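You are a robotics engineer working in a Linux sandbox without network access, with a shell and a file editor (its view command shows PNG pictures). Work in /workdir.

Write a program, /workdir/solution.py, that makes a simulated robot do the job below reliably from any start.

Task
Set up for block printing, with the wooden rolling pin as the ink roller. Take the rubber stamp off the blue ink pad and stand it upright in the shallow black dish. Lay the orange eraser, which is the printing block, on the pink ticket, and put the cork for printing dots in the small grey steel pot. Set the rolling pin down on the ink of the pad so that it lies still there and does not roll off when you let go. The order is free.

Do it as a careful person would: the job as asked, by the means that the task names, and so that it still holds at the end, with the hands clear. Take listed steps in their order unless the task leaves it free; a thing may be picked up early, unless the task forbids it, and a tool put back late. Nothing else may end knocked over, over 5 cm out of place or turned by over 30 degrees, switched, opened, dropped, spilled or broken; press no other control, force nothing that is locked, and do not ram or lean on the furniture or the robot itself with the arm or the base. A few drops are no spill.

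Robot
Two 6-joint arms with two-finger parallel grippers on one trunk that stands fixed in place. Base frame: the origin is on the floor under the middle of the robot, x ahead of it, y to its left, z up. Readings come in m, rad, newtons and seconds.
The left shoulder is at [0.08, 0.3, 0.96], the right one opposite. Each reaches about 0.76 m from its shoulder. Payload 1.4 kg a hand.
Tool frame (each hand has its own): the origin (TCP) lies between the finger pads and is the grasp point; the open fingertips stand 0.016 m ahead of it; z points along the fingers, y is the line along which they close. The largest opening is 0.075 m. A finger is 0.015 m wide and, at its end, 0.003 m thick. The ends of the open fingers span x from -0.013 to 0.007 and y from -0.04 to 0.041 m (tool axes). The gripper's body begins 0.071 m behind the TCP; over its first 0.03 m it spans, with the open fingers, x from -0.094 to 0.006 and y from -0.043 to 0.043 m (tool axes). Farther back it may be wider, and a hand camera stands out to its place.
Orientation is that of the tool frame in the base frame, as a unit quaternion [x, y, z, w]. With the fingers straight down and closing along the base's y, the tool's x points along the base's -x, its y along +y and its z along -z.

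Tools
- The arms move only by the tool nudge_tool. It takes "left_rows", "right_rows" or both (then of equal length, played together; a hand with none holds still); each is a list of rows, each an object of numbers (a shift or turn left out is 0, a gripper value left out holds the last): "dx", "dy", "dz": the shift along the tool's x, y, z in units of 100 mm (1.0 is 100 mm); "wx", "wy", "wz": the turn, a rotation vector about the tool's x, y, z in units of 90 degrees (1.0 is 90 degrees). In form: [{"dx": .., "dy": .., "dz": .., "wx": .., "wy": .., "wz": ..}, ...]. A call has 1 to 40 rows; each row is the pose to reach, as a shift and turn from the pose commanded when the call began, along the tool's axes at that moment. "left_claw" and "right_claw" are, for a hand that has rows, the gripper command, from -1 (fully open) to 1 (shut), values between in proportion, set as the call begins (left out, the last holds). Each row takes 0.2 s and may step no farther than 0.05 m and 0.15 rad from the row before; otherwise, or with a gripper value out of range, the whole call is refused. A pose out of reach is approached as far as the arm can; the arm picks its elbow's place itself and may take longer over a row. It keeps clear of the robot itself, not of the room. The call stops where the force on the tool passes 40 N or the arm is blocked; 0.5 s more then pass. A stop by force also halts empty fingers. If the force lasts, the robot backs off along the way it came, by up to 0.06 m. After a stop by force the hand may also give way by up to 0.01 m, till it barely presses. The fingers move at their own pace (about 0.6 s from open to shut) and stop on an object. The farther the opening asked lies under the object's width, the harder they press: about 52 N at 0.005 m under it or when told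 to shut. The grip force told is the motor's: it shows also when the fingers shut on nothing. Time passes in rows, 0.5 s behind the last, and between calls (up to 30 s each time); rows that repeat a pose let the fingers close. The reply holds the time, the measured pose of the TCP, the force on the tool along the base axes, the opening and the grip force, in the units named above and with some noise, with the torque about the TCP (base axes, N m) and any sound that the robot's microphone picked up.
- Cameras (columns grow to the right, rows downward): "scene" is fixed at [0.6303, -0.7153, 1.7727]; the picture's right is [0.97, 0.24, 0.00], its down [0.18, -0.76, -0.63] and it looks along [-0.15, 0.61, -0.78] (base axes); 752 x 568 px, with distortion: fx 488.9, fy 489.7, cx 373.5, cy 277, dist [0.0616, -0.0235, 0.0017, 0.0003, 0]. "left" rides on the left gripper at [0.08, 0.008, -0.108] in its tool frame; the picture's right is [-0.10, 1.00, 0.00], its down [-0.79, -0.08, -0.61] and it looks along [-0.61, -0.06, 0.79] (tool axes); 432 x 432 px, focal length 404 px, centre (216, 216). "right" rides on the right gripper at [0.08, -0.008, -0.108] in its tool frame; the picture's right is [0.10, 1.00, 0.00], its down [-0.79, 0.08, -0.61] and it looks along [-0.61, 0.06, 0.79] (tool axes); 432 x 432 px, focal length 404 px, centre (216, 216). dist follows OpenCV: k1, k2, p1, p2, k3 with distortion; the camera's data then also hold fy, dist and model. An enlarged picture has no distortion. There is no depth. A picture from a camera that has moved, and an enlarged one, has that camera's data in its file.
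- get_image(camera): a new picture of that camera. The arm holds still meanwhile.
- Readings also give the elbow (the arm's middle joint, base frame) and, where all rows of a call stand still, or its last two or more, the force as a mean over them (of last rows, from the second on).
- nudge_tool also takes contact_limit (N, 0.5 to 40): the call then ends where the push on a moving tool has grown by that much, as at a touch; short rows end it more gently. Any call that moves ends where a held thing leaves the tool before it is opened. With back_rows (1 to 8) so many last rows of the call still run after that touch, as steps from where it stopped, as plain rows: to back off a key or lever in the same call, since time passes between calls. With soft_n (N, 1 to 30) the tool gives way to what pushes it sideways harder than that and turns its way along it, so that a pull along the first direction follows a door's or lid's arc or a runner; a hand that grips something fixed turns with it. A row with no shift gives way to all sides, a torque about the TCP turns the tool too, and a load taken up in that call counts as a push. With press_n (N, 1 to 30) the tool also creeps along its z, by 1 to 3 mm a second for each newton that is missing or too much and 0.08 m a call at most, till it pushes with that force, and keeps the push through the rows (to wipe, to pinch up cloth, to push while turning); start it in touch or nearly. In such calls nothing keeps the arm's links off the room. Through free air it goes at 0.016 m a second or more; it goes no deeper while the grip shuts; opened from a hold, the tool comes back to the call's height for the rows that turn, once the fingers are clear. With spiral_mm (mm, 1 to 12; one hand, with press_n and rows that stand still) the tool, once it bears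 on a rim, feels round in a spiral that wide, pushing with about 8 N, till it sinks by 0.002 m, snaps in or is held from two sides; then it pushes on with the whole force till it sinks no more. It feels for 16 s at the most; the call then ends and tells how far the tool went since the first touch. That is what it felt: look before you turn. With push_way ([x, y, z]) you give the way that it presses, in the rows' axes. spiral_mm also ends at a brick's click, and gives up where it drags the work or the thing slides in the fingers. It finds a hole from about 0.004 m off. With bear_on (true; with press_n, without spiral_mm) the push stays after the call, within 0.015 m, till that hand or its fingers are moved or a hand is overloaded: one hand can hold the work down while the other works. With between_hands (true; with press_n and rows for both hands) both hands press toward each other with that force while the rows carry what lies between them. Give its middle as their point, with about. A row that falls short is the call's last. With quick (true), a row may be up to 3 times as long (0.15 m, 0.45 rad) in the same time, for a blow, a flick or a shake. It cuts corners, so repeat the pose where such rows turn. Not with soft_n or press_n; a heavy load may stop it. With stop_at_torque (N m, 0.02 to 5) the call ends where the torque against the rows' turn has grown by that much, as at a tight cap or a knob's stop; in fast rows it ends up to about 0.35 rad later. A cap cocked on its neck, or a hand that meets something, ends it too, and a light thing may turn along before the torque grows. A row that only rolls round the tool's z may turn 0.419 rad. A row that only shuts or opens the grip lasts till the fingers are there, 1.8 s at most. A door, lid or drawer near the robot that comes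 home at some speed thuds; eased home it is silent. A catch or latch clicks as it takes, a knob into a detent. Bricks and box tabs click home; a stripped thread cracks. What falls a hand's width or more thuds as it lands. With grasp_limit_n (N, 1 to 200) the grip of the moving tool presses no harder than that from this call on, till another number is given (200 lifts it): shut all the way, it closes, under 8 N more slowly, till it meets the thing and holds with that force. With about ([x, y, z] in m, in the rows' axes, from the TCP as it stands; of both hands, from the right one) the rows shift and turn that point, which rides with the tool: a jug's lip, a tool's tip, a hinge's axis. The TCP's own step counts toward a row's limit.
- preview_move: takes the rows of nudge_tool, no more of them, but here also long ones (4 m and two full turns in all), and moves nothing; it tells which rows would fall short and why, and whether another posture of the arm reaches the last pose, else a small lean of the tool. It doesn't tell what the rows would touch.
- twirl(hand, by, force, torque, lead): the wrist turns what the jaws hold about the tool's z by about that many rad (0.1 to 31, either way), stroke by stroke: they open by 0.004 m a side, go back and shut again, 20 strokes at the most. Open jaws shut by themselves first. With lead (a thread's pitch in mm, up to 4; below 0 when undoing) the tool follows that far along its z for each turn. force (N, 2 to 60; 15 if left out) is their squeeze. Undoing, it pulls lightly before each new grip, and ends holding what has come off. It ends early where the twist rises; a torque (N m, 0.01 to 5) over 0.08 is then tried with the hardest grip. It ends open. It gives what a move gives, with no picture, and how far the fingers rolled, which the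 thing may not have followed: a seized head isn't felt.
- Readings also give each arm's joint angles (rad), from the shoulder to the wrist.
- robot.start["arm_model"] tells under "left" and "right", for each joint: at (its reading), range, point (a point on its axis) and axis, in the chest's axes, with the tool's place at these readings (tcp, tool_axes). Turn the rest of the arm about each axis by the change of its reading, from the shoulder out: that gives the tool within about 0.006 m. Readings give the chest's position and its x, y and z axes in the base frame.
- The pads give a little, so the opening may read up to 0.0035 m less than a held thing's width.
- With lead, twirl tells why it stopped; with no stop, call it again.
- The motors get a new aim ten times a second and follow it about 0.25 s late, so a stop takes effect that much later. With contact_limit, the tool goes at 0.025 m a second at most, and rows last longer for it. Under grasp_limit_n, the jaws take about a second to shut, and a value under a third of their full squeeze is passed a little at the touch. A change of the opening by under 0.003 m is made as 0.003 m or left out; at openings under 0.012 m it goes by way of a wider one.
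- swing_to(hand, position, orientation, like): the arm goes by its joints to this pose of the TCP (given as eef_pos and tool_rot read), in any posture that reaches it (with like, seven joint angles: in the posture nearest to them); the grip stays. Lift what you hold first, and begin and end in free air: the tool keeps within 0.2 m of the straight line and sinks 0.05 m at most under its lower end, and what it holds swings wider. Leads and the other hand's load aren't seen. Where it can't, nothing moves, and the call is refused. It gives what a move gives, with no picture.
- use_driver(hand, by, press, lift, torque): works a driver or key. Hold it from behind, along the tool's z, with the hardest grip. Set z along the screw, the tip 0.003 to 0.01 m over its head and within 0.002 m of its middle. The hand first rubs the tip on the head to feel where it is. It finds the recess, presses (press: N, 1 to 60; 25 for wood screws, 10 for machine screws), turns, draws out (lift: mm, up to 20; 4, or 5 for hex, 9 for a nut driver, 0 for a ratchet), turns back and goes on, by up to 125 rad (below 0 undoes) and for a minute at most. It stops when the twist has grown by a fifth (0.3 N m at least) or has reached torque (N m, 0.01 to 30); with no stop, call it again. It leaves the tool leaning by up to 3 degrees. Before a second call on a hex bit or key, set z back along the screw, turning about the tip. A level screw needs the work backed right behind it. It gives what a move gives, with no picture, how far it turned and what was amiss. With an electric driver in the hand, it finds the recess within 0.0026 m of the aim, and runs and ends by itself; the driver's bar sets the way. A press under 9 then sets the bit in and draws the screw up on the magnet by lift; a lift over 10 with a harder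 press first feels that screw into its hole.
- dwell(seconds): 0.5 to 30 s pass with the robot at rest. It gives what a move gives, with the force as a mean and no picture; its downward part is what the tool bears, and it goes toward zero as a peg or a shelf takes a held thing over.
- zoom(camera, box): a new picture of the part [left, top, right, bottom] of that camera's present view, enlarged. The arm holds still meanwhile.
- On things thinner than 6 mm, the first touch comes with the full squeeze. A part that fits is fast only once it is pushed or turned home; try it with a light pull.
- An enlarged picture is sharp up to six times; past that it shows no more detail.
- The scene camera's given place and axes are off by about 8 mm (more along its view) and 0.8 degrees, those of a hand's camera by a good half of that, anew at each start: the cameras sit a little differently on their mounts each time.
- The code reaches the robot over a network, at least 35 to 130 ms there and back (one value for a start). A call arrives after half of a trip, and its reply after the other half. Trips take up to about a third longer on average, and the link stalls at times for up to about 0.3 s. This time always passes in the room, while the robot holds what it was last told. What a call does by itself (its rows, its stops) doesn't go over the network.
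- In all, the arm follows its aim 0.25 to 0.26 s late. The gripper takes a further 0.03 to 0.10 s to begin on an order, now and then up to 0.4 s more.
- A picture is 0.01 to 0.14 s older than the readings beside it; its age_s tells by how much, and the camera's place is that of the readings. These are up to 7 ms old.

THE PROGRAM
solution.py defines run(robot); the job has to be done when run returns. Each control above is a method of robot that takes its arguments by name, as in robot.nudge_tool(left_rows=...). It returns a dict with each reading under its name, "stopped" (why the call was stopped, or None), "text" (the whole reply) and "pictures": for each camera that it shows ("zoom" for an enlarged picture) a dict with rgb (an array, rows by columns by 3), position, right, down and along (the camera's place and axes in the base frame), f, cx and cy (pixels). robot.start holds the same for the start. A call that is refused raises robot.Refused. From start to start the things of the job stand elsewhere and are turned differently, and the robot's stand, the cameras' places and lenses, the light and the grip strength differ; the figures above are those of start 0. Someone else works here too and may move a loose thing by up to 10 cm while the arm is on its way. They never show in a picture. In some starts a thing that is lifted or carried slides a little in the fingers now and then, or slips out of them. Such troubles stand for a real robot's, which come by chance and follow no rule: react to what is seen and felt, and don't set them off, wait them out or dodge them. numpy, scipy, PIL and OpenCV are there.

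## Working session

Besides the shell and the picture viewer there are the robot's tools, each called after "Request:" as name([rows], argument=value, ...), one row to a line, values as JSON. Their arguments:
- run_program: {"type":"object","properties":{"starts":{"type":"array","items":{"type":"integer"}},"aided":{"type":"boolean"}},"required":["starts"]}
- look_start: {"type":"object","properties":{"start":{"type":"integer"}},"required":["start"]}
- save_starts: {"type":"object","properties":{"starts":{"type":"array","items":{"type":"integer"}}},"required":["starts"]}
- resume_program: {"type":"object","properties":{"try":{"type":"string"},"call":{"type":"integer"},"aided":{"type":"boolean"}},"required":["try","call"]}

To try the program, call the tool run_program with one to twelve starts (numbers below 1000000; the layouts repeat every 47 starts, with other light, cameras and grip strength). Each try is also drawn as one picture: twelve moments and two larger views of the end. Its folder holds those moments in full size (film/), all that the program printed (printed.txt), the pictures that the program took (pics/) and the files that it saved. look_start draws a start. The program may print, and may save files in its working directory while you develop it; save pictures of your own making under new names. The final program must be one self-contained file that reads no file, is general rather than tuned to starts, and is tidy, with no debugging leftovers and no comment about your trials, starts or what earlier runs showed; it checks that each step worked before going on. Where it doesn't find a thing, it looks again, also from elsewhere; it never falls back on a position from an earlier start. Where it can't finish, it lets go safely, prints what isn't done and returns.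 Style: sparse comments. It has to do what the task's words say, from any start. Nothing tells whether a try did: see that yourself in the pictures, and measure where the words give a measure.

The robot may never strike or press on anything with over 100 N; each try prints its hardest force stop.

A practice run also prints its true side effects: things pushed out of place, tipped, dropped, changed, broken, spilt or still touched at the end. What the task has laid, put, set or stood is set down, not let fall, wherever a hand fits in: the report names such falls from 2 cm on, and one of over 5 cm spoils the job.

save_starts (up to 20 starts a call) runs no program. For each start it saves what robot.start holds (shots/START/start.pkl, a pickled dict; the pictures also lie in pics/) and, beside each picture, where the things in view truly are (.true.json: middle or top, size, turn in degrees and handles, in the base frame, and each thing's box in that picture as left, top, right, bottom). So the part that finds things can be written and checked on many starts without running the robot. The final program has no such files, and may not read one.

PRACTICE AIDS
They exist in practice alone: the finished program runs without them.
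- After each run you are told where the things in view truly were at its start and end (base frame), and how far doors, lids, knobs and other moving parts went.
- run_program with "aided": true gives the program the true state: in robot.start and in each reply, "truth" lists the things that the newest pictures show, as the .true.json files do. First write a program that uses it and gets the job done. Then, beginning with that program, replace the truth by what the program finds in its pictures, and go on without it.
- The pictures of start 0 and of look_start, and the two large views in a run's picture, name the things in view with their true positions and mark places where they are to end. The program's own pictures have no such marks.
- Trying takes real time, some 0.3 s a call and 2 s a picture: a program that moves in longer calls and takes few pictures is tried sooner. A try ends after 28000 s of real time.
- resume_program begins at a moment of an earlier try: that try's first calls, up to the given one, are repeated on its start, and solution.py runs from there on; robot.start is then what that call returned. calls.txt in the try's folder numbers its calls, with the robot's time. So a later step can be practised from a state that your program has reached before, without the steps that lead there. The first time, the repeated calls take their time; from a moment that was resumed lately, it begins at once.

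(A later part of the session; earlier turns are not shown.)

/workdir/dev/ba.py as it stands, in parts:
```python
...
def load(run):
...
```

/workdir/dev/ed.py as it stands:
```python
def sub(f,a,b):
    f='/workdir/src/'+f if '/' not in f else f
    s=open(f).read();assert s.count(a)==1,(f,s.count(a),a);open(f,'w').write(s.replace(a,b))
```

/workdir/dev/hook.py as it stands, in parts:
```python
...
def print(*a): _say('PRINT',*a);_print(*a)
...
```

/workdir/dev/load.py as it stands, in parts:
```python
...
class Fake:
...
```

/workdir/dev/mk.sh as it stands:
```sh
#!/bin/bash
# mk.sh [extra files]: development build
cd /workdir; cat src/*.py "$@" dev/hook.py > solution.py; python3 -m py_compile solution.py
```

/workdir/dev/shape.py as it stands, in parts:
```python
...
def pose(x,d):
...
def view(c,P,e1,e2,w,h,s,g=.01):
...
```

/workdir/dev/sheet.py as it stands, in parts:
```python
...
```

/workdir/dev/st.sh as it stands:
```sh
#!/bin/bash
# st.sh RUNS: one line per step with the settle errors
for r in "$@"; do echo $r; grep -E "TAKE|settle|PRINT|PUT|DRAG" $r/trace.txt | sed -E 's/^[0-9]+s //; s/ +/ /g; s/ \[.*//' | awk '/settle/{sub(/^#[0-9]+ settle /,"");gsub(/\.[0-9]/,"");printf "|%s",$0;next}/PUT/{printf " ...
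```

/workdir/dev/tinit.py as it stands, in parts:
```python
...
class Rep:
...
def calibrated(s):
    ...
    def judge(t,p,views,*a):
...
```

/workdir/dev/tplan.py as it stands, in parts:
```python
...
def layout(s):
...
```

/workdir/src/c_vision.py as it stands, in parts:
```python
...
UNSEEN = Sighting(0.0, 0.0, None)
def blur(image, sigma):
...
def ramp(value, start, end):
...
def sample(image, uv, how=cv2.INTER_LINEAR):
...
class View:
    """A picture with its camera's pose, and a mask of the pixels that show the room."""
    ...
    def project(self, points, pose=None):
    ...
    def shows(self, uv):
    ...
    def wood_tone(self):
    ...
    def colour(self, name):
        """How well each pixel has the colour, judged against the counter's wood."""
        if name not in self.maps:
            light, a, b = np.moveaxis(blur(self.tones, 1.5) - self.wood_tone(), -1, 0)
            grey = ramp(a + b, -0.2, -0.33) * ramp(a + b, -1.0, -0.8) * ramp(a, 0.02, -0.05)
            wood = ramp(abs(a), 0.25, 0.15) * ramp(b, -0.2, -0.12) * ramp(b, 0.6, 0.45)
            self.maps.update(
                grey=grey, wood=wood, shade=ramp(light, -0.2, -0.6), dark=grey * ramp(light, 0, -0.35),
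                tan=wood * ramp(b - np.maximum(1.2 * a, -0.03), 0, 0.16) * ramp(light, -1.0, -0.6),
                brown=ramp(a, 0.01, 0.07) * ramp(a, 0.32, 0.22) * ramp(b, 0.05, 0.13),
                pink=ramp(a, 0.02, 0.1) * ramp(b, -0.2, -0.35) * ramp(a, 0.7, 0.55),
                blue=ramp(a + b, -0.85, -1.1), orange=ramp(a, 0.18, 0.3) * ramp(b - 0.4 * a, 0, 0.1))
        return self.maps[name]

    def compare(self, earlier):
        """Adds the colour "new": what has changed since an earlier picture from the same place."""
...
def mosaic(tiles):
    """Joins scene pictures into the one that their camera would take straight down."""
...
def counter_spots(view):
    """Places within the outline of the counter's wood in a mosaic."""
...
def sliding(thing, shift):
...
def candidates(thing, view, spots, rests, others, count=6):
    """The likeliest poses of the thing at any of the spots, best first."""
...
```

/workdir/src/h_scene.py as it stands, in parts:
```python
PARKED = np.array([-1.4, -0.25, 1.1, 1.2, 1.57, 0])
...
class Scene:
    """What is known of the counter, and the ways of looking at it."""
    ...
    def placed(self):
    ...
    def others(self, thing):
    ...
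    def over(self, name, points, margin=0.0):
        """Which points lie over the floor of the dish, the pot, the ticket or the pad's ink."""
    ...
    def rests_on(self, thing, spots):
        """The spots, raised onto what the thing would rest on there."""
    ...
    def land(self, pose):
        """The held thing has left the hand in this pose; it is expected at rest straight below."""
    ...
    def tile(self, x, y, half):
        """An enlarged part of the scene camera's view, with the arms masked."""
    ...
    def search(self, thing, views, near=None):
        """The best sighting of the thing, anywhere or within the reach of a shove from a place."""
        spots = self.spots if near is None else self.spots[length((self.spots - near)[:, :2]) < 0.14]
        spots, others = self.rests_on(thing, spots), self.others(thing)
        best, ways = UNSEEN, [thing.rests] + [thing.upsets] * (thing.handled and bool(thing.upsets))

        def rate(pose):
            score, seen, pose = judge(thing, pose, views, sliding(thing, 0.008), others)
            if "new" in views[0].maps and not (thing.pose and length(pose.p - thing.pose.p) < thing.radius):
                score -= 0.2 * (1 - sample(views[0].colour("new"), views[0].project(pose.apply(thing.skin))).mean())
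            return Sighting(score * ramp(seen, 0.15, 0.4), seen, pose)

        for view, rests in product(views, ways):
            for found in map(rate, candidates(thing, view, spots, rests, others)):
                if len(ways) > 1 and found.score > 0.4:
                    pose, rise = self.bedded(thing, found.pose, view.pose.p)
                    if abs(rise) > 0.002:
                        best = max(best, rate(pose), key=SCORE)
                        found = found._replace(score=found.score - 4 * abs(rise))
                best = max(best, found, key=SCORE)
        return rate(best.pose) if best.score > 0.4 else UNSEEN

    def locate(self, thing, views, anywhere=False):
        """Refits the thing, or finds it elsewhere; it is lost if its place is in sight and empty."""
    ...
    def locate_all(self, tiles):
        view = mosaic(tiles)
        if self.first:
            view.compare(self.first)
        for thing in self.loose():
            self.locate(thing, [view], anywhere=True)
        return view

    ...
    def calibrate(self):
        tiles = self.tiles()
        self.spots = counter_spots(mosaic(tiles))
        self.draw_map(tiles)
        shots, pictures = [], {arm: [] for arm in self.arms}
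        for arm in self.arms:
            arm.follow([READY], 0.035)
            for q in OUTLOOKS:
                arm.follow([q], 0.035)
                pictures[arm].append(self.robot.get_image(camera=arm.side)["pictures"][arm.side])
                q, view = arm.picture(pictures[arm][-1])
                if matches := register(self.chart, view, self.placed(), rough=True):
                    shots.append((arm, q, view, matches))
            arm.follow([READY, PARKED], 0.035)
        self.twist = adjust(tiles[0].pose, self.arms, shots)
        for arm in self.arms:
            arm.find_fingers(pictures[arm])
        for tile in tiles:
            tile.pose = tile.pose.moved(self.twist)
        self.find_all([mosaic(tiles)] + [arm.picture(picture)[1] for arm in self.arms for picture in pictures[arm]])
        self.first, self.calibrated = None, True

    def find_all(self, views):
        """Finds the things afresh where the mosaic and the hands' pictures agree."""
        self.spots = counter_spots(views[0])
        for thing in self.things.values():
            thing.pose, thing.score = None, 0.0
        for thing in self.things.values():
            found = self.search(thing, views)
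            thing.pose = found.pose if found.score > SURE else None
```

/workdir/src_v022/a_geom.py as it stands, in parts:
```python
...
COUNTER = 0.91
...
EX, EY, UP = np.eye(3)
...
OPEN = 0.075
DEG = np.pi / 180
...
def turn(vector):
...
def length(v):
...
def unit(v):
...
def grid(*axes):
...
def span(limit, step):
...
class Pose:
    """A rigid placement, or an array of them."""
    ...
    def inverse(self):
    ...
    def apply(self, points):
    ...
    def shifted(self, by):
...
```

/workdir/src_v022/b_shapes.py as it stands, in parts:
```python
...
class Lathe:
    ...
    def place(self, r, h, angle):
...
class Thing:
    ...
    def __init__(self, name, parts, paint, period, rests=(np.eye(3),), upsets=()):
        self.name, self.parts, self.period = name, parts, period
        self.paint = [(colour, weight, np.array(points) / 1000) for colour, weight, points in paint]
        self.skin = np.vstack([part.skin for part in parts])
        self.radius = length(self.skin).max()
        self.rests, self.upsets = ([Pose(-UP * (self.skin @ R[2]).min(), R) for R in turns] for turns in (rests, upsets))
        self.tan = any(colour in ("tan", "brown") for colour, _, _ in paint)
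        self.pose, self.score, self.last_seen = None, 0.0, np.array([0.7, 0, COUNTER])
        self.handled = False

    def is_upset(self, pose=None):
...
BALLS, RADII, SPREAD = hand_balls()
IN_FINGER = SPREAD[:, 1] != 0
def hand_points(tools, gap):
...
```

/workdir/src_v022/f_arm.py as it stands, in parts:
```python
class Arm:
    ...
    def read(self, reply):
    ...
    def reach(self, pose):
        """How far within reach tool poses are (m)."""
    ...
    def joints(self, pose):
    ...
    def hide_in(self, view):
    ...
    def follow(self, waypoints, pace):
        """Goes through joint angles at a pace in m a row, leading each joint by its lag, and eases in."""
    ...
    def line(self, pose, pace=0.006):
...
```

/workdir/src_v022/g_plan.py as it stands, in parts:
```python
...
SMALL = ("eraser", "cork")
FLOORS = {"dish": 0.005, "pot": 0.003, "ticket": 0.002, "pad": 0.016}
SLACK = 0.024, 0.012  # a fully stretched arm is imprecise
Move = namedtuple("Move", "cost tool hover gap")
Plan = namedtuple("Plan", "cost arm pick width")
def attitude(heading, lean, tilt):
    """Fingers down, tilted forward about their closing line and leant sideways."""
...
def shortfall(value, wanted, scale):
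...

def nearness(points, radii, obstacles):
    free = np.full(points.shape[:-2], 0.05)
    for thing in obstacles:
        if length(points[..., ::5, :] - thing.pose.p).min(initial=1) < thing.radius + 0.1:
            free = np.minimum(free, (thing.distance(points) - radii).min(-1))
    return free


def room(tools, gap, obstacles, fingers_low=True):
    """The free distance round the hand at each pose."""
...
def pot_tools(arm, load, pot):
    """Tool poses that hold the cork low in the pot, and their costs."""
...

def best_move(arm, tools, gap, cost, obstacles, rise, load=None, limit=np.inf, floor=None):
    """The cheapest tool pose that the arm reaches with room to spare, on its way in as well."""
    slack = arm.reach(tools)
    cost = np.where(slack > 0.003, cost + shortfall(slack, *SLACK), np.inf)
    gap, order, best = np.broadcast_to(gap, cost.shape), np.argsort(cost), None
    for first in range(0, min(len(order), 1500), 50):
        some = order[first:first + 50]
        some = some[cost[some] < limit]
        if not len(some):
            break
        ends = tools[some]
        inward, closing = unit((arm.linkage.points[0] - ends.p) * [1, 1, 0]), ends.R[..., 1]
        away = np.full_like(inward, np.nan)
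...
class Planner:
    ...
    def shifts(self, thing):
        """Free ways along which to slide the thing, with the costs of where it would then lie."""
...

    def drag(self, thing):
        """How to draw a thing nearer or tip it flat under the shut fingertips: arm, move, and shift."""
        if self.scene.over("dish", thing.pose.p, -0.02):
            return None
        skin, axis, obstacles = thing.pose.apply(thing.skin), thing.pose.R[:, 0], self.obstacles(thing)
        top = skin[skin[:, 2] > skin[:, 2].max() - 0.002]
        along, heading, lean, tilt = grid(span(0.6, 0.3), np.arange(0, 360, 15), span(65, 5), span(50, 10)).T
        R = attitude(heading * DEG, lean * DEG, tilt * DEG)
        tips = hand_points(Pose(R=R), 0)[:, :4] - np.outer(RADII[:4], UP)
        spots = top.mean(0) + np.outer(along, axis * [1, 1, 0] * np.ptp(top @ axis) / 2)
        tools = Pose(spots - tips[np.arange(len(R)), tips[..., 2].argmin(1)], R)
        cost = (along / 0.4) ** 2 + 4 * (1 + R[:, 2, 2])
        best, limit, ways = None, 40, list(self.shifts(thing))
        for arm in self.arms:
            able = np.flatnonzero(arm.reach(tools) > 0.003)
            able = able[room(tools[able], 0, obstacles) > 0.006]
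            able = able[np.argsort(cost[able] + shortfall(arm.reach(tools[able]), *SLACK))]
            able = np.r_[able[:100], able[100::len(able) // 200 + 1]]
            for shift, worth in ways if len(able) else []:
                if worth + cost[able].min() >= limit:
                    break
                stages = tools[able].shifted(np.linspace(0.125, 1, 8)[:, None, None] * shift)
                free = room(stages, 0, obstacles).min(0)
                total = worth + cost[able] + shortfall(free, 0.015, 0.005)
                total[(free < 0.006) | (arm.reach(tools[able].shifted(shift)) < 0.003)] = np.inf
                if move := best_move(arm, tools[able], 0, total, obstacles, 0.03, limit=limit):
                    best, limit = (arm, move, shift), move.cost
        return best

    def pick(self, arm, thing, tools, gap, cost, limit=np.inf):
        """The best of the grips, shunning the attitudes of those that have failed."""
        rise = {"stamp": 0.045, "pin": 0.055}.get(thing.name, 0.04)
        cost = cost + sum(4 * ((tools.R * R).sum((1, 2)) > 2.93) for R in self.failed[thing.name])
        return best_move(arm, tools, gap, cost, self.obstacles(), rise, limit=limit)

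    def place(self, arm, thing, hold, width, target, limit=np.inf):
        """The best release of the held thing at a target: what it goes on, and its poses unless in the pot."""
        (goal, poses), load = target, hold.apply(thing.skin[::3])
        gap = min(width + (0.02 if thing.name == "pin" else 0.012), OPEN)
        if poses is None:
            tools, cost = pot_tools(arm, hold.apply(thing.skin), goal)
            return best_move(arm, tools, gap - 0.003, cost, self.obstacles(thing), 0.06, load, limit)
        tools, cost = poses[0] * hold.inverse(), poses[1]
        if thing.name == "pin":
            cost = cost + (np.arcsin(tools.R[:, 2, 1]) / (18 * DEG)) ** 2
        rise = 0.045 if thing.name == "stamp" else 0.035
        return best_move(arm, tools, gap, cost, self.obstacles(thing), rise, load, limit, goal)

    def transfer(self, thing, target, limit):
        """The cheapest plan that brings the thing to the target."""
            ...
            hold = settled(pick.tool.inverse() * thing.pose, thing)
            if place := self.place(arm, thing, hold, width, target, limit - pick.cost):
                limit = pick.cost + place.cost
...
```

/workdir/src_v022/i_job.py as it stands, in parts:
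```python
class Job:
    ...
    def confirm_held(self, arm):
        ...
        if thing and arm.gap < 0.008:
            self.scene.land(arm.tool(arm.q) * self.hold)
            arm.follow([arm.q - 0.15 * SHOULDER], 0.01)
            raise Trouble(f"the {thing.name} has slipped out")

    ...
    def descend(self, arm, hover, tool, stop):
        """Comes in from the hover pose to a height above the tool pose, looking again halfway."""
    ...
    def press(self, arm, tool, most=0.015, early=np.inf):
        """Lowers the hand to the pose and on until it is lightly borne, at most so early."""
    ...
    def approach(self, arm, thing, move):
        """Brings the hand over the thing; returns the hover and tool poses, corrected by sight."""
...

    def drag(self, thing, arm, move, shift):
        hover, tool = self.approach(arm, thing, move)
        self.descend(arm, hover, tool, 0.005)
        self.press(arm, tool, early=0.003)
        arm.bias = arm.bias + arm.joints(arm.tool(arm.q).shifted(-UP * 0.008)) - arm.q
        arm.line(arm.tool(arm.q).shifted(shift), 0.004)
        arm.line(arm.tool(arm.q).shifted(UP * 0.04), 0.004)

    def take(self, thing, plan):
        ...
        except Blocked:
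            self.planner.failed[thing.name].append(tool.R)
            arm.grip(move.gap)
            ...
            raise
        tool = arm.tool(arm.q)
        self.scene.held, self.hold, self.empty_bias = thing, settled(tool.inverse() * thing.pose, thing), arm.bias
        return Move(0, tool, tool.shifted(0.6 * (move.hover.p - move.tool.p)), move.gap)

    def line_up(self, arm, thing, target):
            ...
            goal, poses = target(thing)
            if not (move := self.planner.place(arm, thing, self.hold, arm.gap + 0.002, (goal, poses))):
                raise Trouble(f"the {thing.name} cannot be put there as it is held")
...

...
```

```bash
cd /workdir; cat > dev/e1.py <<'E'
exec(open('dev/ed.py').read())
s=open('src/g_plan.py').read()
a=s.index('    def drag(self, thing):');b=s.index('    def pick(self')
s=s[:a]+'''    def drag(self, thing):
        """How to draw a thing nearer or tip it flat with the shut fingers: arm, move, and stroke."""
        if self.scene.over("dish", thing.pose.p, -0.02):
            return None
        obstacles, best, limit = self.scene.placed(), None, 40
        beside = [other for other in obstacles if other is not thing]
        for shift, worth in self.shifts(thing):
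            if worth >= limit:
                break
            tools, strokes, cost = hooks(thing, shift)
            for arm in self.arms:
                able = np.flatnonzero((arm.reach(tools) > 0.003) & (arm.reach(tools.shifted(strokes)) > 0.003))
                if not len(able):
                    continue
                free = room(tools[able].shifted(np.linspace(0, 1, 9)[:, None, None] * strokes[able]), 0, beside).min(0)
                total = np.where(free > 0.002, worth + cost[able] + shortfall(free, 0.015, 0.005), np.inf)
                if move := best_move(arm, tools[able], 0, total, obstacles, 0.04, limit=limit):
                    stroke = strokes[length((tools.p - move.tool.p)).argmin()]
                    best, limit = (arm, move, stroke), move.cost
        return best

'''+s[b:]
s=s.replace('''def best_move(''','''def hooks(thing, shift):
    """Tool poses with the flat of the shut fingers behind the thing, the strokes that shift it, and costs."""
    skin, way = thing.pose.apply(thing.skin), unit(shift)
    side, skew, lean, tilt = grid([-1, 1], span(20, 20), np.arange(0, 61, 5), span(50, 10)).T
    R = attitude(np.arctan2(way[1], way[0]) + (90 * side + skew) * DEG, side * lean * DEG, tilt * DEG)
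    level = skin[:, 2].max() - 0.008 if thing.is_upset() and thing.name in SMALL else skin[:, 2].min() + 0.004
    lowest = (hand_points(Pose(R=R), 0)[..., 2] - RADII)[:, IN_FINGER].min(-1)
    places = (skin.mean(0) - R @ [-0.002, 0, 0.008]) * [1, 1, 0] + np.outer(level - lowest, UP)
    facing = -side[:, None] * R[..., 1]
    back = ((places * facing).sum(-1) - (facing @ skin.T).min(-1) + 0.011) / (facing @ way)
    cost = (lean / 35) ** 2 + (tilt / 35) ** 2 + (skew / 15) ** 2
    return Pose(places - np.outer(back, way), R), shift + np.outer(0.008 / (facing @ way), way), cost


def best_move(''')
open('src/g_plan.py','w').write(s)
sub('g_plan.py','''SLACK = 0.024, 0.012  # a fully stretched arm is imprecise
''','')
sub('g_plan.py','''    cost = np.where(slack > 0.003, cost + shortfall(slack, *SLACK), np.inf)
''','''    stretch = shortfall(slack, 0.024, 0.012) + shortfall(slack, 0.011, 0.003)  # a straight arm is imprecise
    cost = np.where(slack > 0.003, cost + stretch, np.inf)
''')
sub('g_plan.py','''    def place(self, arm, thing, hold, width, target, limit=np.inf):
        """The best release of the held thing at a target: what it goes on, and its poses unless in the pot."""
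        (goal, poses), load = target, hold.apply(thing.skin[::3])
        gap = min(width + (0.02 if thing.name == "pin" else 0.012), OPEN)
        if poses is None:
            tools, cost = pot_tools(arm, hold.apply(thing.skin), goal)
            return best_move(arm, tools, gap - 0.003, cost, self.obstacles(thing), 0.06, load, limit)
        tools, cost = poses[0] * hold.inverse(), poses[1]
        if thing.name == "pin":
''','''    def place(self, arm, thing, tool, hold, width, target, limit=np.inf):
        """The best release of the held thing at a target: what it goes on, and its poses unless in the pot."""
        (goal, poses), load = target, hold.apply(thing.skin[::3])
        gap = min(width + (0.02 if thing.name == "pin" else 0.012), OPEN)
        if poses is None:
            tools, cost = pot_tools(arm, hold.apply(thing.skin), goal)
            cost = cost + turning(tool, tools)
            return best_move(arm, tools, gap - 0.003, cost, self.obstacles(thing), 0.06, load, limit)
        tools = poses[0] * hold.inverse()
        cost = poses[1] + turning(tool, tools) * (4 if thing.name == "pin" else 1)
        if thing.name == "pin":
''')
sub('g_plan.py','self.place(arm, thing, hold, width, target, limit - pick.cost)','self.place(arm, thing, pick.tool, hold, width, target, limit - pick.cost)')
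sub('g_plan.py','''def nearness(''','''def turning(tool, tools):
    """From 0 for the same attitude to 1 for a half turn."""
    return (3 - (tools.R * tool.R).sum((-2, -1))) / 4


def nearness(''')
sub('g_plan.py','''4 * ((tools.R * R).sum((1, 2)) > 2.93) for R in self.failed[thing.name])''','''4 * (turning(tool, tools) < 0.018) for tool in self.failed[thing.name])''')
sub('i_job.py','append(tool.R)','append(tool)')
sub('i_job.py','''self.planner.place(arm, thing, self.hold, arm.gap + 0.002, (goal, poses))''','''self.planner.place(arm, thing, arm.tool(arm.q), self.hold, arm.gap + 0.002, (goal, poses))''')
sub('i_job.py','''    def drag(self, thing, arm, move, shift):
        hover, tool = self.approach(arm, thing, move)
        self.descend(arm, hover, tool, 0.005)
        self.press(arm, tool, early=0.003)
        arm.bias = arm.bias + arm.joints(arm.tool(arm.q).shifted(-UP * 0.008)) - arm.q
        arm.line(arm.tool(arm.q).shifted(shift), 0.004)
        arm.line(arm.tool(arm.q).shifted(UP * 0.04), 0.004)
''','''    def drag(self, thing, arm, move, stroke):
        hover, tool = self.approach(arm, thing, move)
        self.descend(arm, hover, tool, 0)
        arm.line(tool.shifted(stroke), 0.004)
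        arm.line(tool.shifted(stroke - 0.005 * unit(stroke) + 0.04 * UP), 0.004)
''')
# upsets only after a mishap or when the usual rest does not fit
sub('b_shapes.py','self.handled = False','self.handled = self.tumbled = False')
sub('h_scene.py','''        best, ways = UNSEEN, [thing.rests] + [thing.upsets] * (thing.handled and bool(thing.upsets))
''','''        best, ways = UNSEEN, [thing.rests] + [thing.upsets] * (thing.handled and bool(thing.upsets))
''')
sub('h_scene.py','''        for view, rests in product(views, ways):
            for found''','''        for rests, view in product(ways, views):
            if rests is thing.upsets and not thing.tumbled and best.score > 0.8 * thing.score:
                break
            for found''')
sub('i_job.py','''            self.scene.land(arm.tool(arm.q) * self.hold)
            arm.follow([arm.q''','''            self.scene.land(arm.tool(arm.q) * self.hold)
            thing.tumbled = True
            arm.follow([arm.q''')
sub('i_job.py','''            self.planner.failed[thing.name].append(tool)
''','''            self.planner.failed[thing.name].append(tool)
            thing.tumbled = True
''')
sub('i_job.py','''        tool = arm.tool(arm.q)
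        self.scene.held, self''','''        tool, thing.tumbled = arm.tool(arm.q), False
        self.scene.held, self''')
E
python3 dev/e1.py; cat dev/tmove.py dev/msum.py
```

```text
# tmove.py name seed STARTS: shove a thing (or none with seed 0) and play the planner's decisions through
exec(open('dev/tplan.py').read().split("if __name__")[0])
def shove(S,t,rng):
    p0=t.pose
    for _ in range(200):
        a=rng.uniform(0,6.3);d=rng.uniform(.05,.1);t.pose=Pose(p0.p+d*np.array([np.cos(a),np.sin(a),0]),about(UP,rng.uniform(-.4,.4))@p0.R)
        f,e=S.clearing(t,t.pose)
        if f>.008 and e>.015:return
    t.pose=p0
def play(S,P,t):
    o='';
    for k in range(1,7):
        tg=P.onto_goal(t);b=P.transfer(t,tg,20);rel=False
        if not b or b.cost>7:
            if r:=P.transfer(t,a:=P.aside(t),b.cost-3 if b else 30):b,tg,rel=r,a,True
        if (not b or (b.pick.cost>5 and k<3)) and t.name in SMALL and (w:=P.drag(t)):
            o+=f' ({b.pick.cost if b else 99:.0f})drag{w[1].cost:.0f}/{length(w[2])*1e3:.0f}';t.pose=t.pose.shifted(w[2]);continue
        if not b:return o+' NONE'
        hold=settled(b.pick.tool.inverse()*t.pose,t);pl=P.place(b.arm,t,hold,b.width,tg);o+=f' {b.arm.side[0]}{b.pick.cost:.1f}+{pl.cost:.1f}'
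        if not rel:return o
        q=pl.tool*hold;t.pose=Pose([*q.p[:2],COUNTER],about(UP,q.yaw))*t.rests[0]
    return o+' LOOP'
if __name__=='__main__':
  name,who,seed=sys.argv[1],sys.argv[2],int(sys.argv[3]);out=[]
  for s in map(int,sys.argv[4:]):
    S=layout(s);P=Planner(S);bare(S);t0=time.time()
    for n in GOALS:
        if n==name:break
        S.things[n].pose={'stamp':Pose(S.things['dish'].pose.p+UP*.007),'cork':None,'eraser':Pose(S.things['ticket'].pose.p+UP*.008,S.things['ticket'].pose.R)}[n]
    if seed:shove(S,S.things[who],np.random.default_rng(seed*100+s))
    p=S.things[who].pose.p;print(f'{s}({p[0]*100:.0f},{p[1]*100:.0f}){play(S,P,S.things[name])} {time.time()-t0:.0f}s',end=' | ',flush=True)
import glob,re,sys
for f in sorted(glob.glob(sys.argv[1])):
    it=[x.strip() for x in open(f).read().split('|') if x.strip()]
    bad=[x for x in it if re.search('NONE|LOOP|Error',x) or any(float(a)>5.5 or float(b)>5 for a,b in re.findall(r'[lr]([\d.]+)\+([\d.]+)',x))]
    print(f[7:-4],len(it),'drags',sum('drag' in x for x in it),'relays',sum(len(re.findall(r'[lr][\d.]+\+',x))>1 for x in it),'bad:',' | '.join(re.sub(r' \d+s$','',x) for x in bad))
```

```bash
cd /workdir; cat /tmp/a.txt /tmp/b.txt; python3 - <<'E'
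import cv2,glob,numpy as np
I=[cv2.resize(cv2.imread(f),(200,100)) for f in sorted(glob.glob('dev/cal/*.png'))]
while len(I)%7:I.append(I[0]*0)
cv2.imwrite('dev/s.png',np.vstack([np.hstack(I[i:i+7]) for i in range(0,len(I),7)]))
E
```

```text
100 12 pin 68(72x2)/53(90x1)
101 12 pin 70(68x2)/55(78x1)
102 12 pin 61(93x1)/54(56x2)
103 12 pot 61(59x1)/51(19x1) pin 70(71x2)/55(54x1) sta 72(68x2)/62(36x2)
105 12 pin 60(91x1)/50(57x2) cor 61(55x2)/49()
106 12 era 77()/63(48x2)
107 12 pin 64(66x1)/51(60x1) cor 56(50x2)/45()
108 12
111 12 pin 63(65x2)/50(58x2)
112 12
141 12 pin 64(73x2)/51(61x2)
158 12 pin 63(67x2)/51(70x2)
170 12
173 12 pin 64(76x2)/51(58x1) sta 72(67x2)/57(14x2)
176 12 pin 65(90x1)/53() cor 47(38x2)/44()!!
183 12
185 12
188 12
191 12 pin 58(75x1)/51(37x2) cor 64(64x2)/51(30x1)
192 12 pin 64(83x1)/53(79x2)
193 12
195 12
203 12 cor 57(57x2)/44(21x1)
214 12 pin 69(71x2)/54(59x2)
217 12
233 12 pin 63(67x1)/55(67x1) cor 64(61x2)/51()
240 12 pin 62()/49(75x2)
264 12 pin 67(64x1)/53(56x1)
282 12 pin 60(85x1)/52(66x2)
285 12 pin 60()/50() sta 77(67x2)/67(27x2)
286 12 pin 65(83x1)/55(65x1)
289 12 pin 65(67x2)/52(51x2)
293 11 pin 61(87x1)/50(64x2)
295 12 pin 65(68x1)/50(57x1)
297 12 pad 59(53x2)/47(47x2) cor 49(67x1)/45()!!
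299 12 pin 65(64x2)/53(70x2)
 48 12 pin 0/54(51x2)!!
 49 12 pot 64()/50(6x2) pin 61()/49()
 53 12 pin 64(71x2)/53(75x1)
 55 12 pin 58(81x1)/50(86x1)
 57 12 pin 61()/53()
 58 12 pin 64(88x1)/52(71x2)
 61 12 pin 59(55x1)/53(33x1)
 62 12 pin 61(69x2)/54(74x2) cor 48(70x1)/45()!!
 63 12 pin 60(60x2)/50(71x2)
 73 12 pad 58(78x2)/44() pot 0/37()!!
 92 12 pin 70(71x1)/56(68x1)
 96 12 pot 62()/51(6x2) pin 61(88x1)/52(86x1)
```

View /workdir/dev/s.png

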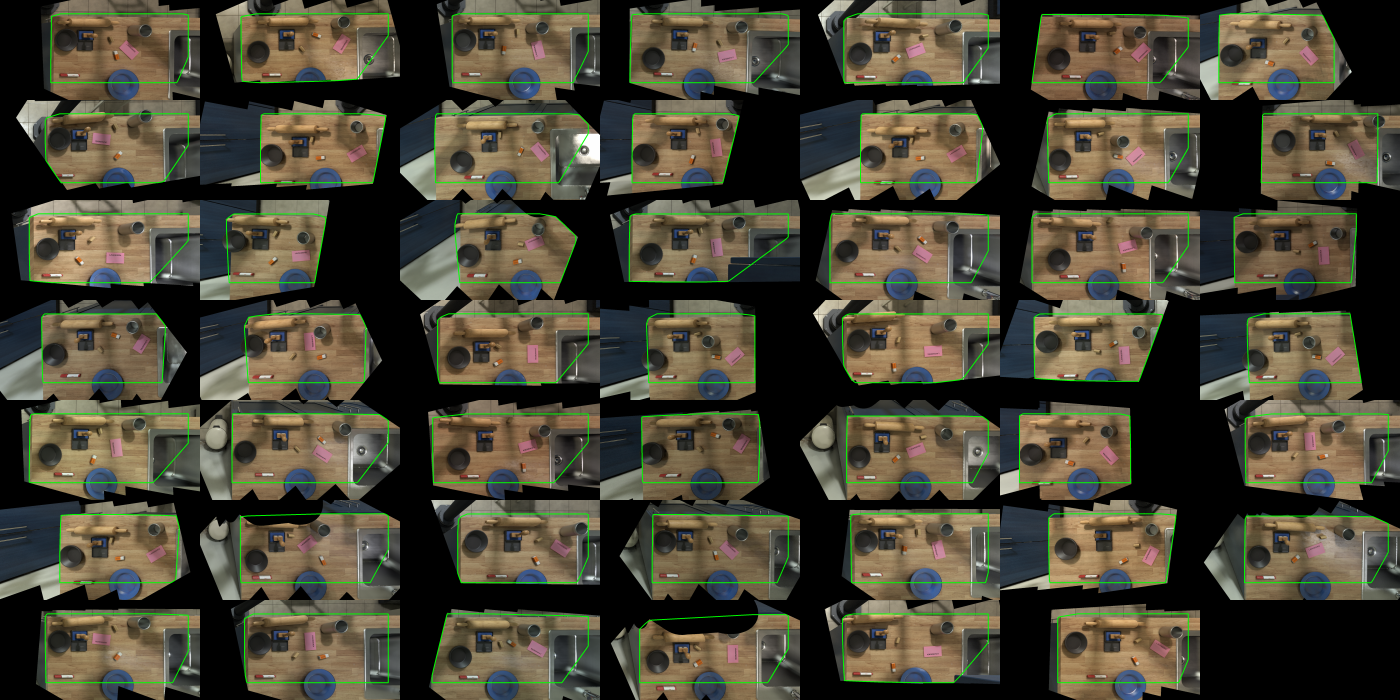

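```bash
cd /workdir; cat > dev/e1.py <<'E'
exec(open('dev/ed.py').read())
s=open('src/h_scene.py').read()
s=s[:s.index('        for tile in tiles:\n            tile.pose')]+'''        for thing in self.things.values():
            thing.pose, thing.score = None, 0.0
        self.first, self.calibrated = None, True


'''
s=s.replace('''        self.spots = counter_spots(mosaic(tiles))
''','').replace('''            view.compare(self.first)
''','''            view.compare(self.first)
        else:
            self.spots = counter_spots(view)
''')
open('src/h_scene.py','w').write(s)
E
python3 dev/e1.py; cat > dev/t1.py <<'E'
exec(open('dev/tinit.py').read().split("if __name__=='__main__':\n  J")[0])
ims=[]
for s in (48,73):
    S,V=calibrated(s);ims.append(np.hstack([cv2.resize(S.overview.rgb,(476,360)),cv2.resize(V[0].rgb,(720,360))])[...,::-1]);print(S.overview.pose.p)
cv2.imwrite('dev/s.png',np.vstack(ims))
C=View.colour
for s in (176,297,62,289,105,107,191,203,233):
    S,V=calibrated(s);T=layout(s%47).things;v=V[0];S.spots=counter_spots(v);o=f'{s}'
    for n,t in S.things.items():
        if n!='cork':S.locate(t,[v],True)
    light,a,b=np.moveaxis(blur(v.tones,1.5)-v.wood_tone(),-1,0);t=S.things['cork'];base=v.colour('wood')*ramp(b-np.maximum(1.2*a,-.03),0,.16)
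    for nm,m in (('old',base),('-1.2',base*ramp(light,-1.2,-.8)),('-1',base*ramp(light,-1,-.6)),('.12',v.colour('wood')*ramp(b-np.maximum(1.2*a,-.03),0,.12)*ramp(light,-1.1,-.7))):
        v.maps['tan']=m;O=S.others(t)
        R=[judge(t,judge(t,p,[v],sliding(t,.008),O).pose,[v],sliding(t,.008),O) for p in candidates(t,v,S.rests_on(t,S.spots),t.rests,O)]
        e=lambda r:length((r.pose.p-T['cork'].pose.p)[:2])
        o+=f' {nm}: {max([r.score for r in R if e(r)<.025],default=0)*100:.0f}/{max([r.score for r in R if e(r)>.025],default=0)*100:.0f}'
    print(o,flush=True)
E
python3 dev/t1.py
```

```text
[-0.01 -0.57  1.69]
[-0.   -0.6   1.64]
176 old: 47/44 -1.2: 47/44 -1: 47/44 .12: 54/49
297 old: 49/45 -1.2: 49/45 -1: 49/45 .12: 54/49
62 old: 48/45 -1.2: 48/45 -1: 48/45 .12: 53/49
289 old: 60/53 -1.2: 60/41 -1: 60/41 .12: 64/44
105 old: 61/49 -1.2: 61/49 -1: 61/49 .12: 66/54
107 old: 56/40 -1.2: 56/41 -1: 56/44 .12: 64/47
191 old: 65/43 -1.2: 65/44 -1: 65/51 .12: 71/57
203 old: 56/54 -1.2: 56/43 -1: 57/44 .12: 62/50
233 old: 64/52 -1.2: 64/52 -1: 64/52 .12: 69/59
```

View /workdir/dev/s.png

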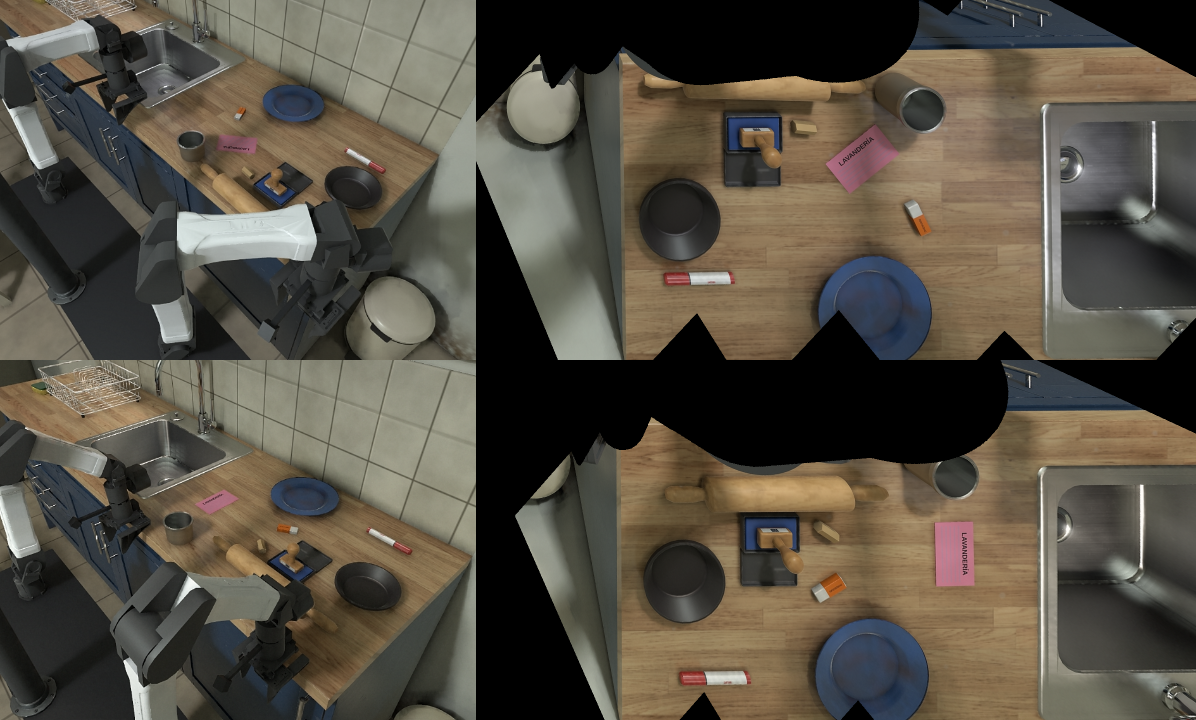

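```bash
cd /workdir; sed -i 's/ramp(light, -1.0, -0.6),/ramp(light, -1.2, -0.8),/' src/c_vision.py; cat > dev/t1.py <<'E'
exec(open('dev/load.py').read())
rows=[]
for f in glob.glob('shots/*/start.pkl')+glob.glob('dev/cal/*.pkl'):
    st=pickle.load(open(f,'rb'));st=st[0] if isinstance(st,tuple) else st;S=Scene(Fake(st));v=S.overview
    P=grid(np.arange(.38,.76,.01),np.arange(-.45,.45,.01),[COUNTER]);uv=v.project(P);m0=v.mask.copy();r=[]
    for sw in (-1.4,1.4):
        v.mask=m0.copy()
        for a in S.arms:a.q=np.r_[sw,PARKED[1:]];a.hide_in(v)
        r.append(100*(sample(m0,uv,0).astype(bool)&~v.shows(uv)).mean())
    rows.append(np.r_[v.pose.p,r])
rows=np.array(rows);print(len(rows),rows.min(0),rows.max(0));print(rows[rows[:,3:].max(1)>.3]);print(S.arms[0].linkage.range,S.arms[1].linkage.range[0])
for a in S.arms:
  for sw in (-1.4,1.4):print(a.side,sw,a.tool(np.r_[sw,PARKED[1:]]).p)
E
python3 dev/t1.py; grep -n PARKED src/*.py | cut -c1-140
```

```text
108 [-0.1  -1.25  1.49  0.    0.  ] [ 0.82  1.02  2.11 21.26  4.68]
[[-0.01 -0.57  1.69  8.95  1.58]
 [-0.01  0.46  1.7   0.76  4.68]
 [-0.   -0.6   1.64 21.26  0.64]
 [-0.01 -0.57  1.69  8.95  1.58]]
[[-2.58  3.02]
 [-1.54  2.06]
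 [ 0.03  3.05]
 [-1.54  1.54]
 [ 0.03  3.11]
 [-2.06  2.06]] [-2.58  3.02]
left -1.4 [0.11 0.59 1.27]
left 1.4 [0.11 0.01 1.27]
right -1.4 [ 0.11 -0.59  1.27]
right 1.4 [ 0.11 -0.01  1.27]
src/h_scene.py:1:PARKED = np.array([-1.4, -0.25, 1.1, 1.2, 1.57, 0])
src/h_scene.py:208:            arm.follow([READY, PARKED], 0.035)
src/i_job.py:12:        if abs(arm.q - PARKED).max() < 0.1:
src/i_job.py:19:        if abs(arm.q - PARKED).max() > 0.1:
src/i_job.py:22:            arm.follow([PARKED], 0.035)
src/i_job.py:24:            arm.swing(PARKED)
src/i_job.py:276:            arm.follow([PARKED], 0.035)
src/i_job.py:277:            arm.swing(PARKED)
```

```bash
cd /workdir; sed -i 's/for sw in (-1.4,1.4)/for sw in (-1.4,-1.8,-2.1,-2.4)/' dev/t1.py; python3 dev/t1.py | grep -v "^ \[-\?[01]\.[05][34] " ; sed -i 's/P.place(b.arm,t,hold/P.place(b.arm,t,b.pick.tool,hold/; s/t.pose=t.pose.shifted(w\[2\])/o+=f"[{ang(w[1].tool.R)}]";t.pose=t.pose.shifted(w[2]-.01*unit(w[2]))/' dev/tmove.py; export OMP_NUM_THREADS=1; (python3 dev/tmove.py cork cork 0 3 5 7 15 26 29 > /tmp/a.txt 2>&1 &  python3 dev/tmove.py eraser eraser 0 0 4 11 13 17 32 33 42 44 45 29 > /tmp/b.txt 2>&1; wait); cat /tmp/a.txt /tmp/b.txt | tr '|' '\n'
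```

```text
108 [-0.1  -1.25  1.49  0.    0.    0.    0.  ] [ 0.82  1.02  2.11 21.26  0.    0.    0.  ]
[[-0.01 -0.57  1.69  8.95  0.    0.    0.  ]
 [-0.01  0.46  1.7   0.76  0.    0.    0.  ]
 [-0.   -0.6   1.64 21.26  0.    0.    0.  ]
 [-0.01 -0.57  1.69  8.95  0.    0.    0.  ]]
[[-2.58  3.02]
 [ 0.03  3.05]
 [ 0.03  3.11]
 [-2.06  2.06]] [-2.58  3.02]
left -1.4 [0.11 0.59 1.27]
left -1.8 [-0.01  0.58  1.27]
left -2.1 [-0.09  0.55  1.27]
left -2.4 [-0.16  0.5   1.27]
right -1.4 [ 0.11 -0.59  1.27]
right -1.8 [-0.01 -0.58  1.27]
right -2.1 [-0.09 -0.55  1.27]
right -2.4 [-0.16 -0.5   1.27]
3(61,-2) (6)drag3/55[l-35 t30] l3.6+1.0 21s 
 5(63,-2) (6)drag4/40[l40 t-10] l4.3+0.8 11s 
 7(62,-0) (6)drag3/55[l40 t-10] l3.9+0.6 15s 
 15(66,-5) (7)drag4/71[l-45 t30] l1.1+0.5 5s 
 26(59,-3) (6)drag3/53[l0 t40] l4.7+0.7 21s 
 29(50,-1) l0.9+2.3 14s 
 0(69,-5) (8)drag9/135[l-55 t30] l1.0+0.1 1s 
 4(74,16) (12)drag10/134[l55 t40] l1.0+0.1 1s 
 11(67,-3) (9)drag7/42[l50 t-10] l3.3+0.0 2s 
 13(72,-21) (12)drag5/101[l-45 t30] r2.1+2.0 l1.2+0.8 4s 
 17(68,15) (6)drag3/116[l-45 t10] l1.3+0.2 2s 
 32(72,21) (7)drag4/117[l50 t10] l3.7+0.0 2s 
 33(66,4) (6)drag4/87[l50 t20] l3.1+0.0 2s 
 42(70,-17) (6)drag4/102[l-50 t30] r3.0+2.5 2s 
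 44(70,13) (8)drag4/89[l-55 t-0] l2.1+0.0 1s 
 45(75,-5) NONE 1s 
 29(66,11) (7)drag7/133[l-50 t-10] l2.6+0.3 1s 
 
```

```bash
cd /workdir; cat > dev/e1.py <<'E'
exec(open('dev/ed.py').read())
sub('h_scene.py','[-1.4, -0.25','[-1.85, -0.25')
s=open('src/g_plan.py').read()
a=s.index('def hooks(');b=s.index('def best_move(')
s=s[:a]+'''def pulls(thing, shift):
    """Tool poses with the shut fingertips behind the thing or on its top, their strokes, and their costs."""
    skin, way, axis = thing.pose.apply(thing.skin), unit(shift), thing.pose.R[:, 0]
    top = skin[skin[:, 2] > skin[:, 2].max() - 0.002]
    spots = top.mean(0) + np.outer([0, 0, -0.25, 0.25], axis * [1, 1, 0] * np.ptp(top @ axis))
    spots[0, 2] = skin[:, 2].min()
    spot, side, skew, lean, tilt = grid(range(4), [-1, 1], span(20, 20), np.arange(0, 66, 5), span(50, 10)).T
    R = attitude(np.arctan2(way[1], way[0]) + (90 * side + skew) * DEG, side * lean * DEG, tilt * DEG)
    tips = hand_points(Pose(R=R), 0)[:, :4] - np.outer(RADII[:4], UP)
    lowest = tips[np.arange(len(R)), tips[..., 2].argmin(1)]
    tips = np.where(spot[:, None] > 0, lowest, lowest * UP + R @ [-0.002, 0, 0.008] * [1, 1, 0])
    places, facing = spots[spot.astype(int)] - tips, -side[:, None] * R[..., 1]
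    ahead = skin[abs((skin - spots[0]) @ np.cross(UP, way)) < 0.018]
    back = np.where(spot > 0, 0, ((places * facing).sum(-1) - (facing @ ahead.T).min(-1) + 0.01) / (facing @ way))
    slippery = -8 if thing.is_upset() else {"eraser": 5, "cork": 20}[thing.name]
    cost = (lean / 35) ** 2 + (tilt / 35) ** 2 + (skew / 15) ** 2 + np.minimum(spot, 2) / 2
    cost += np.maximum(np.where(spot > 0, slippery, -slippery), 0)
    return Pose(places - np.outer(back, way) + 0.005 * UP, R), shift + np.outer(0.01 * (spot == 0), way), cost


'''+s[b:]
a=s.index('        obstacles, best, limit = self.scene.placed()');b=s.index('    def pick(self')
s=s[:a]+'''        beside, best, limit = [other for other, _ in self.scene.others(thing)], None, 40
        for shift, worth in self.shifts(thing):
            if worth >= limit:
                break
            tools, strokes, cost = pulls(thing, shift)
            for arm in self.arms:
                slack = np.minimum(arm.reach(tools), arm.reach(tools.shifted(strokes)))
                if not len(able := np.flatnonzero((slack > 0.003) & (worth + cost < limit))):
                    continue
                free = room(tools[able].shifted(np.linspace(0, 1, 9)[:, None, None] * strokes[able]), 0, beside).min(0)
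                total = np.where(free > 0.006, worth + cost[able] + shortfall(free, 0.015, 0.005), np.inf)
                if move := self.pick(arm, thing, tools[able], 0, total, limit):
                    best, limit = (arm, move, strokes[length(tools.p - move.tool.p).argmin()]), move.cost
        return best

'''+s[b:]
open('src/g_plan.py','w').write(s)
sub('i_job.py','''        self.descend(arm, hover, tool, 0)
        arm.line(tool.shifted(stroke), 0.004)
        arm.line(tool.shifted(stroke - 0.005 * unit(stroke) + 0.04 * UP), 0.004)
''','''        self.planner.failed[thing.name].append(tool)
        self.descend(arm, hover, tool, 0)
        self.press(arm, tool.shifted(-UP * 0.005), early=0.003)
        arm.bias = arm.bias + arm.joints(arm.tool(arm.q).shifted(-UP * 0.006)) - arm.q
        arm.line(arm.tool(arm.q).shifted(stroke), 0.004)
        arm.line(arm.tool(arm.q).shifted(UP * 0.045 - 0.01 * unit(stroke)), 0.004)
''')
E
python3 dev/e1.py;  sed -i 's/\[{ang(w\[1\].tool.R)}\]/[{ang(w[1].tool.R)} z{(w[1].tool.apply(.016*UP[None])[0,2]-COUNTER)*1e3:.0f} s{w[0].reach(w[1].tool)*1e3:.0f}]/' dev/tmove.py; export OMP_NUM_THREADS=1; (python3 dev/tmove.py cork cork 0 3 5 7 15 26 29 > /tmp/a.txt 2>&1 &  python3 dev/tmove.py eraser eraser 0 0 4 11 13 17 32 33 42 44 45 29 > /tmp/b.txt 2>&1; wait); cat /tmp/a.txt /tmp/b.txt | tr '|' '\n'
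```

```text
3(61,-2) (6)drag2/70[l45 t0 z6 s27] l2.6+1.0 18s 
 5(63,-2) (6)drag4/55[l-40 t30 z8 s29] l3.4+0.7 10s 
 7(62,-0) (6)drag2/55[l45 t0 z6 s29] l3.9+0.6 14s 
 15(66,-5) (7)drag4/70[l-45 t30 z8 s24] l1.1+0.5 4s 
 26(59,-3) (6)drag4/40[l-5 t40 z9 s28] (5)drag3/40[l-35 t20 z7 s20] l4.1+0.8 33s 
 29(50,-1) l0.9+2.3 14s 
 0(69,-5) (8)drag8/130[l-55 t30 z8 s17] l1.0+0.0 2s 
 4(74,16) (12)drag11/130[l55 t40 z9 s8] l1.0+0.1 1s 
 11(67,-3) (9)drag7/55[l-50 t30 z8 s14] l1.6+0.0 1s 
 13(72,-21) (12)drag5/100[l-50 t30 z8 s28] r2.2+2.0 l1.2+0.8 4s 
 17(68,15) (6)drag3/115[l-45 t10 z7 s19] l1.3+0.2 1s 
 32(72,21) (7)drag4/115[l50 t10 z7 s16] l3.7+0.0 2s 
 33(66,4) (6)drag3/85[l50 t10 z7 s26] l3.2+0.0 1s 
 42(70,-17) (6)drag4/70[l50 t-10 z7 s21] r3.8+2.1 2s 
 44(70,13) (8)drag4/85[l-55 t-0 z6 s29] l2.2+0.0 1s 
 45(75,-5) (99)drag14/120[l55 t-0 z18 s15] (7)drag3/55[l45 t-10 z7 s23] l3.0+0.1 4s 
 29(66,11) (7)drag7/130[l-50 t-10 z7 s18] l2.6+0.3 2s 
 
```

```bash
cd /workdir; bash dev/mk.sh; python3 -m pyflakes solution.py 2>/dev/null | head
```

```text
(no output)
```

Request:
run_program(starts=[332,340])

```text
start 332: the program ran to its end; ended at 516 s after 261 calls; force stops 0; side effects: none; picture: runs/023_start332/film.png
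truly, at the start (base frame, m): rubber stamp middle [0.514, -0.139, 0.963], turned -90.0 degrees; dark dish middle [0.629, -0.391, 0.926], turned -51.0 degrees; eraser middle [0.552, 0.158, 0.916], turned 49.0 degrees; laundry ticket middle [0.654, 0.166, 0.911], turned -122.0 degrees; cork middle [0.613, -0.019, 0.921], turned 135.0 degrees; small steel pot middle [0.453, 0.275, 0.943], turned -32.0 degrees; rolling pin middle [0.413, -0.128, 0.938], turned -90.0 degrees; ink pad top [0.514, -0.139, 0.924], turned -90.0 degrees; ink pad middle [0.55, -0.139, 0.918], turned -90.0 degrees
truly, at the end (base frame, m): rubber stamp middle [0.632, -0.392, 0.953], turned -90.0 degrees; dark dish middle [0.631, -0.391, 0.926], turned -51.0 degrees; eraser middle [0.656, 0.166, 0.918], turned 0.0 degrees; laundry ticket middle [0.654, 0.166, 0.911], turned -122.0 degrees; cork middle [0.45, 0.269, 0.924], turned 172.0 degrees; small steel pot middle [0.453, 0.275, 0.943], turned -32.0 degrees; rolling pin middle [0.513, -0.136, 0.954], turned -95.0 degrees
real 556 cpu 76 sim 515.4 calls 261

start 340: the program ran to its end; ended at 525 s after 286 calls; force stops 0; side effects: none; picture: runs/023_start340/film.png
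truly, at the start (base frame, m): rubber stamp middle [0.514, -0.135, 0.963], turned -90.0 degrees; dark dish middle [0.641, -0.301, 0.926], turned -94.0 degrees; eraser middle [0.667, -0.031, 0.916], turned 132.0 degrees; laundry ticket middle [0.609, 0.112, 0.911], turned 111.0 degrees; cork middle [0.509, 0.158, 0.921], turned -169.0 degrees; small steel pot middle [0.462, 0.284, 0.943], turned -73.0 degrees; rolling pin middle [0.426, -0.058, 0.938], turned 87.0 degrees; ink pad top [0.514, -0.135, 0.924], turned -90.0 degrees; ink pad middle [0.55, -0.135, 0.918], turned -90.0 degrees
truly, at the end (base frame, m): rubber stamp middle [0.646, -0.301, 0.953], turned -79.0 degrees; dark dish middle [0.643, -0.301, 0.926], turned -94.0 degrees; eraser middle [0.616, 0.11, 0.918], turned 151.0 degrees; laundry ticket middle [0.609, 0.111, 0.911], turned 111.0 degrees; small steel pot middle [0.462, 0.284, 0.943], turned -73.0 degrees; rolling pin middle [0.515, -0.134, 0.954], turned 81.0 degrees
truly, parts that move: cupboard door turns from 0 (shut) to 94 (open) degrees: 0 at the start, 0 to 0 on the way, 0 at the end
real 573 cpu 61 sim 524.6 calls 286
```

```bash
cd /workdir; bash dev/st.sh runs/023*; python3 dev/tdr.py runs/023*
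```

```text
runs/023_start332

#52 TAKE stamp right 0.8/0.8 h-30 l0 t40 |2|1|0|2 1|1 PUT|1|2|1|1
#90 DRAG cork right 2.3 h60 l-20 t40 |0|3 1|1|2 2 1
#119 TAKE cork left 4.5/5.2 h-142 l20 t-20 |0|2|2|1 1 1|12 1 PUT|1|1|2|2 3 0
#165 TAKE eraser left 0.8/1.1 h48 l0 t40 |1|4 1|1|1|0 PUT|4 0|3 4|2 7|2 1
#209 TAKE pin right 0.3/0.4 h89 l0 t25 |1|0|0|0|14 5 PUT|3 4 3|2 1|1|2 2 1
runs/023_start340

#52 TAKE stamp right 1.0/1.0 h-31 l0 t45 |1|1|2|0|1 PUT|1|0|5 5|0
#90 TAKE cork left 0.6/1.6 h-75 l4 t30 |1|2|1|1 1|7 2 PUT|4 0|1|0|0
#132 DRAG eraser right 8.7 h120 l-55 t0 |3 0|1|1|0
#161 DRAG eraser right 6.5 h60 l-50 t30 |1|2|2|3 3 0
#191 TAKE eraser left 2.3/2.3 h-45 l3 t48 |1|9 3|1|1|11 2 PUT|1|4 3|0|0
#233 TAKE pin right 0.6/1.0 h87 l7 t30 |3 1|1|1|0|16 3 PUT|5 0|3 3|0|3 2 4
332 cork right h60 l-20 t40 want [-47.6  27.5] got [-21.  18.] along 0.25 |  [1.8 0.5 1.9] aim -5 F [11.7, 4.6, 4.1] dz 0.3 [7.6, 2.1, 1.2] elbow 53
340 eraser right h120 l-55 t0 want [-34.6 -20. ] got [-21. -11.] along 0.23 |  [1.1 0.7 0.7] aim -5 F [-3.0, -1.6, 1.5] dz -0.3 [5.9, 3.2, 0.6] elbow 40
340 eraser right h60 l-50 t30 want [-47.6  27.5] got [-31.  23.] along 0.95 |  [1.9 0.9 0.8] aim -8 F [3.2, 2.0, 1.8] dz 0.1 [1.0, -0.9, 0.0] elbow 46
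```

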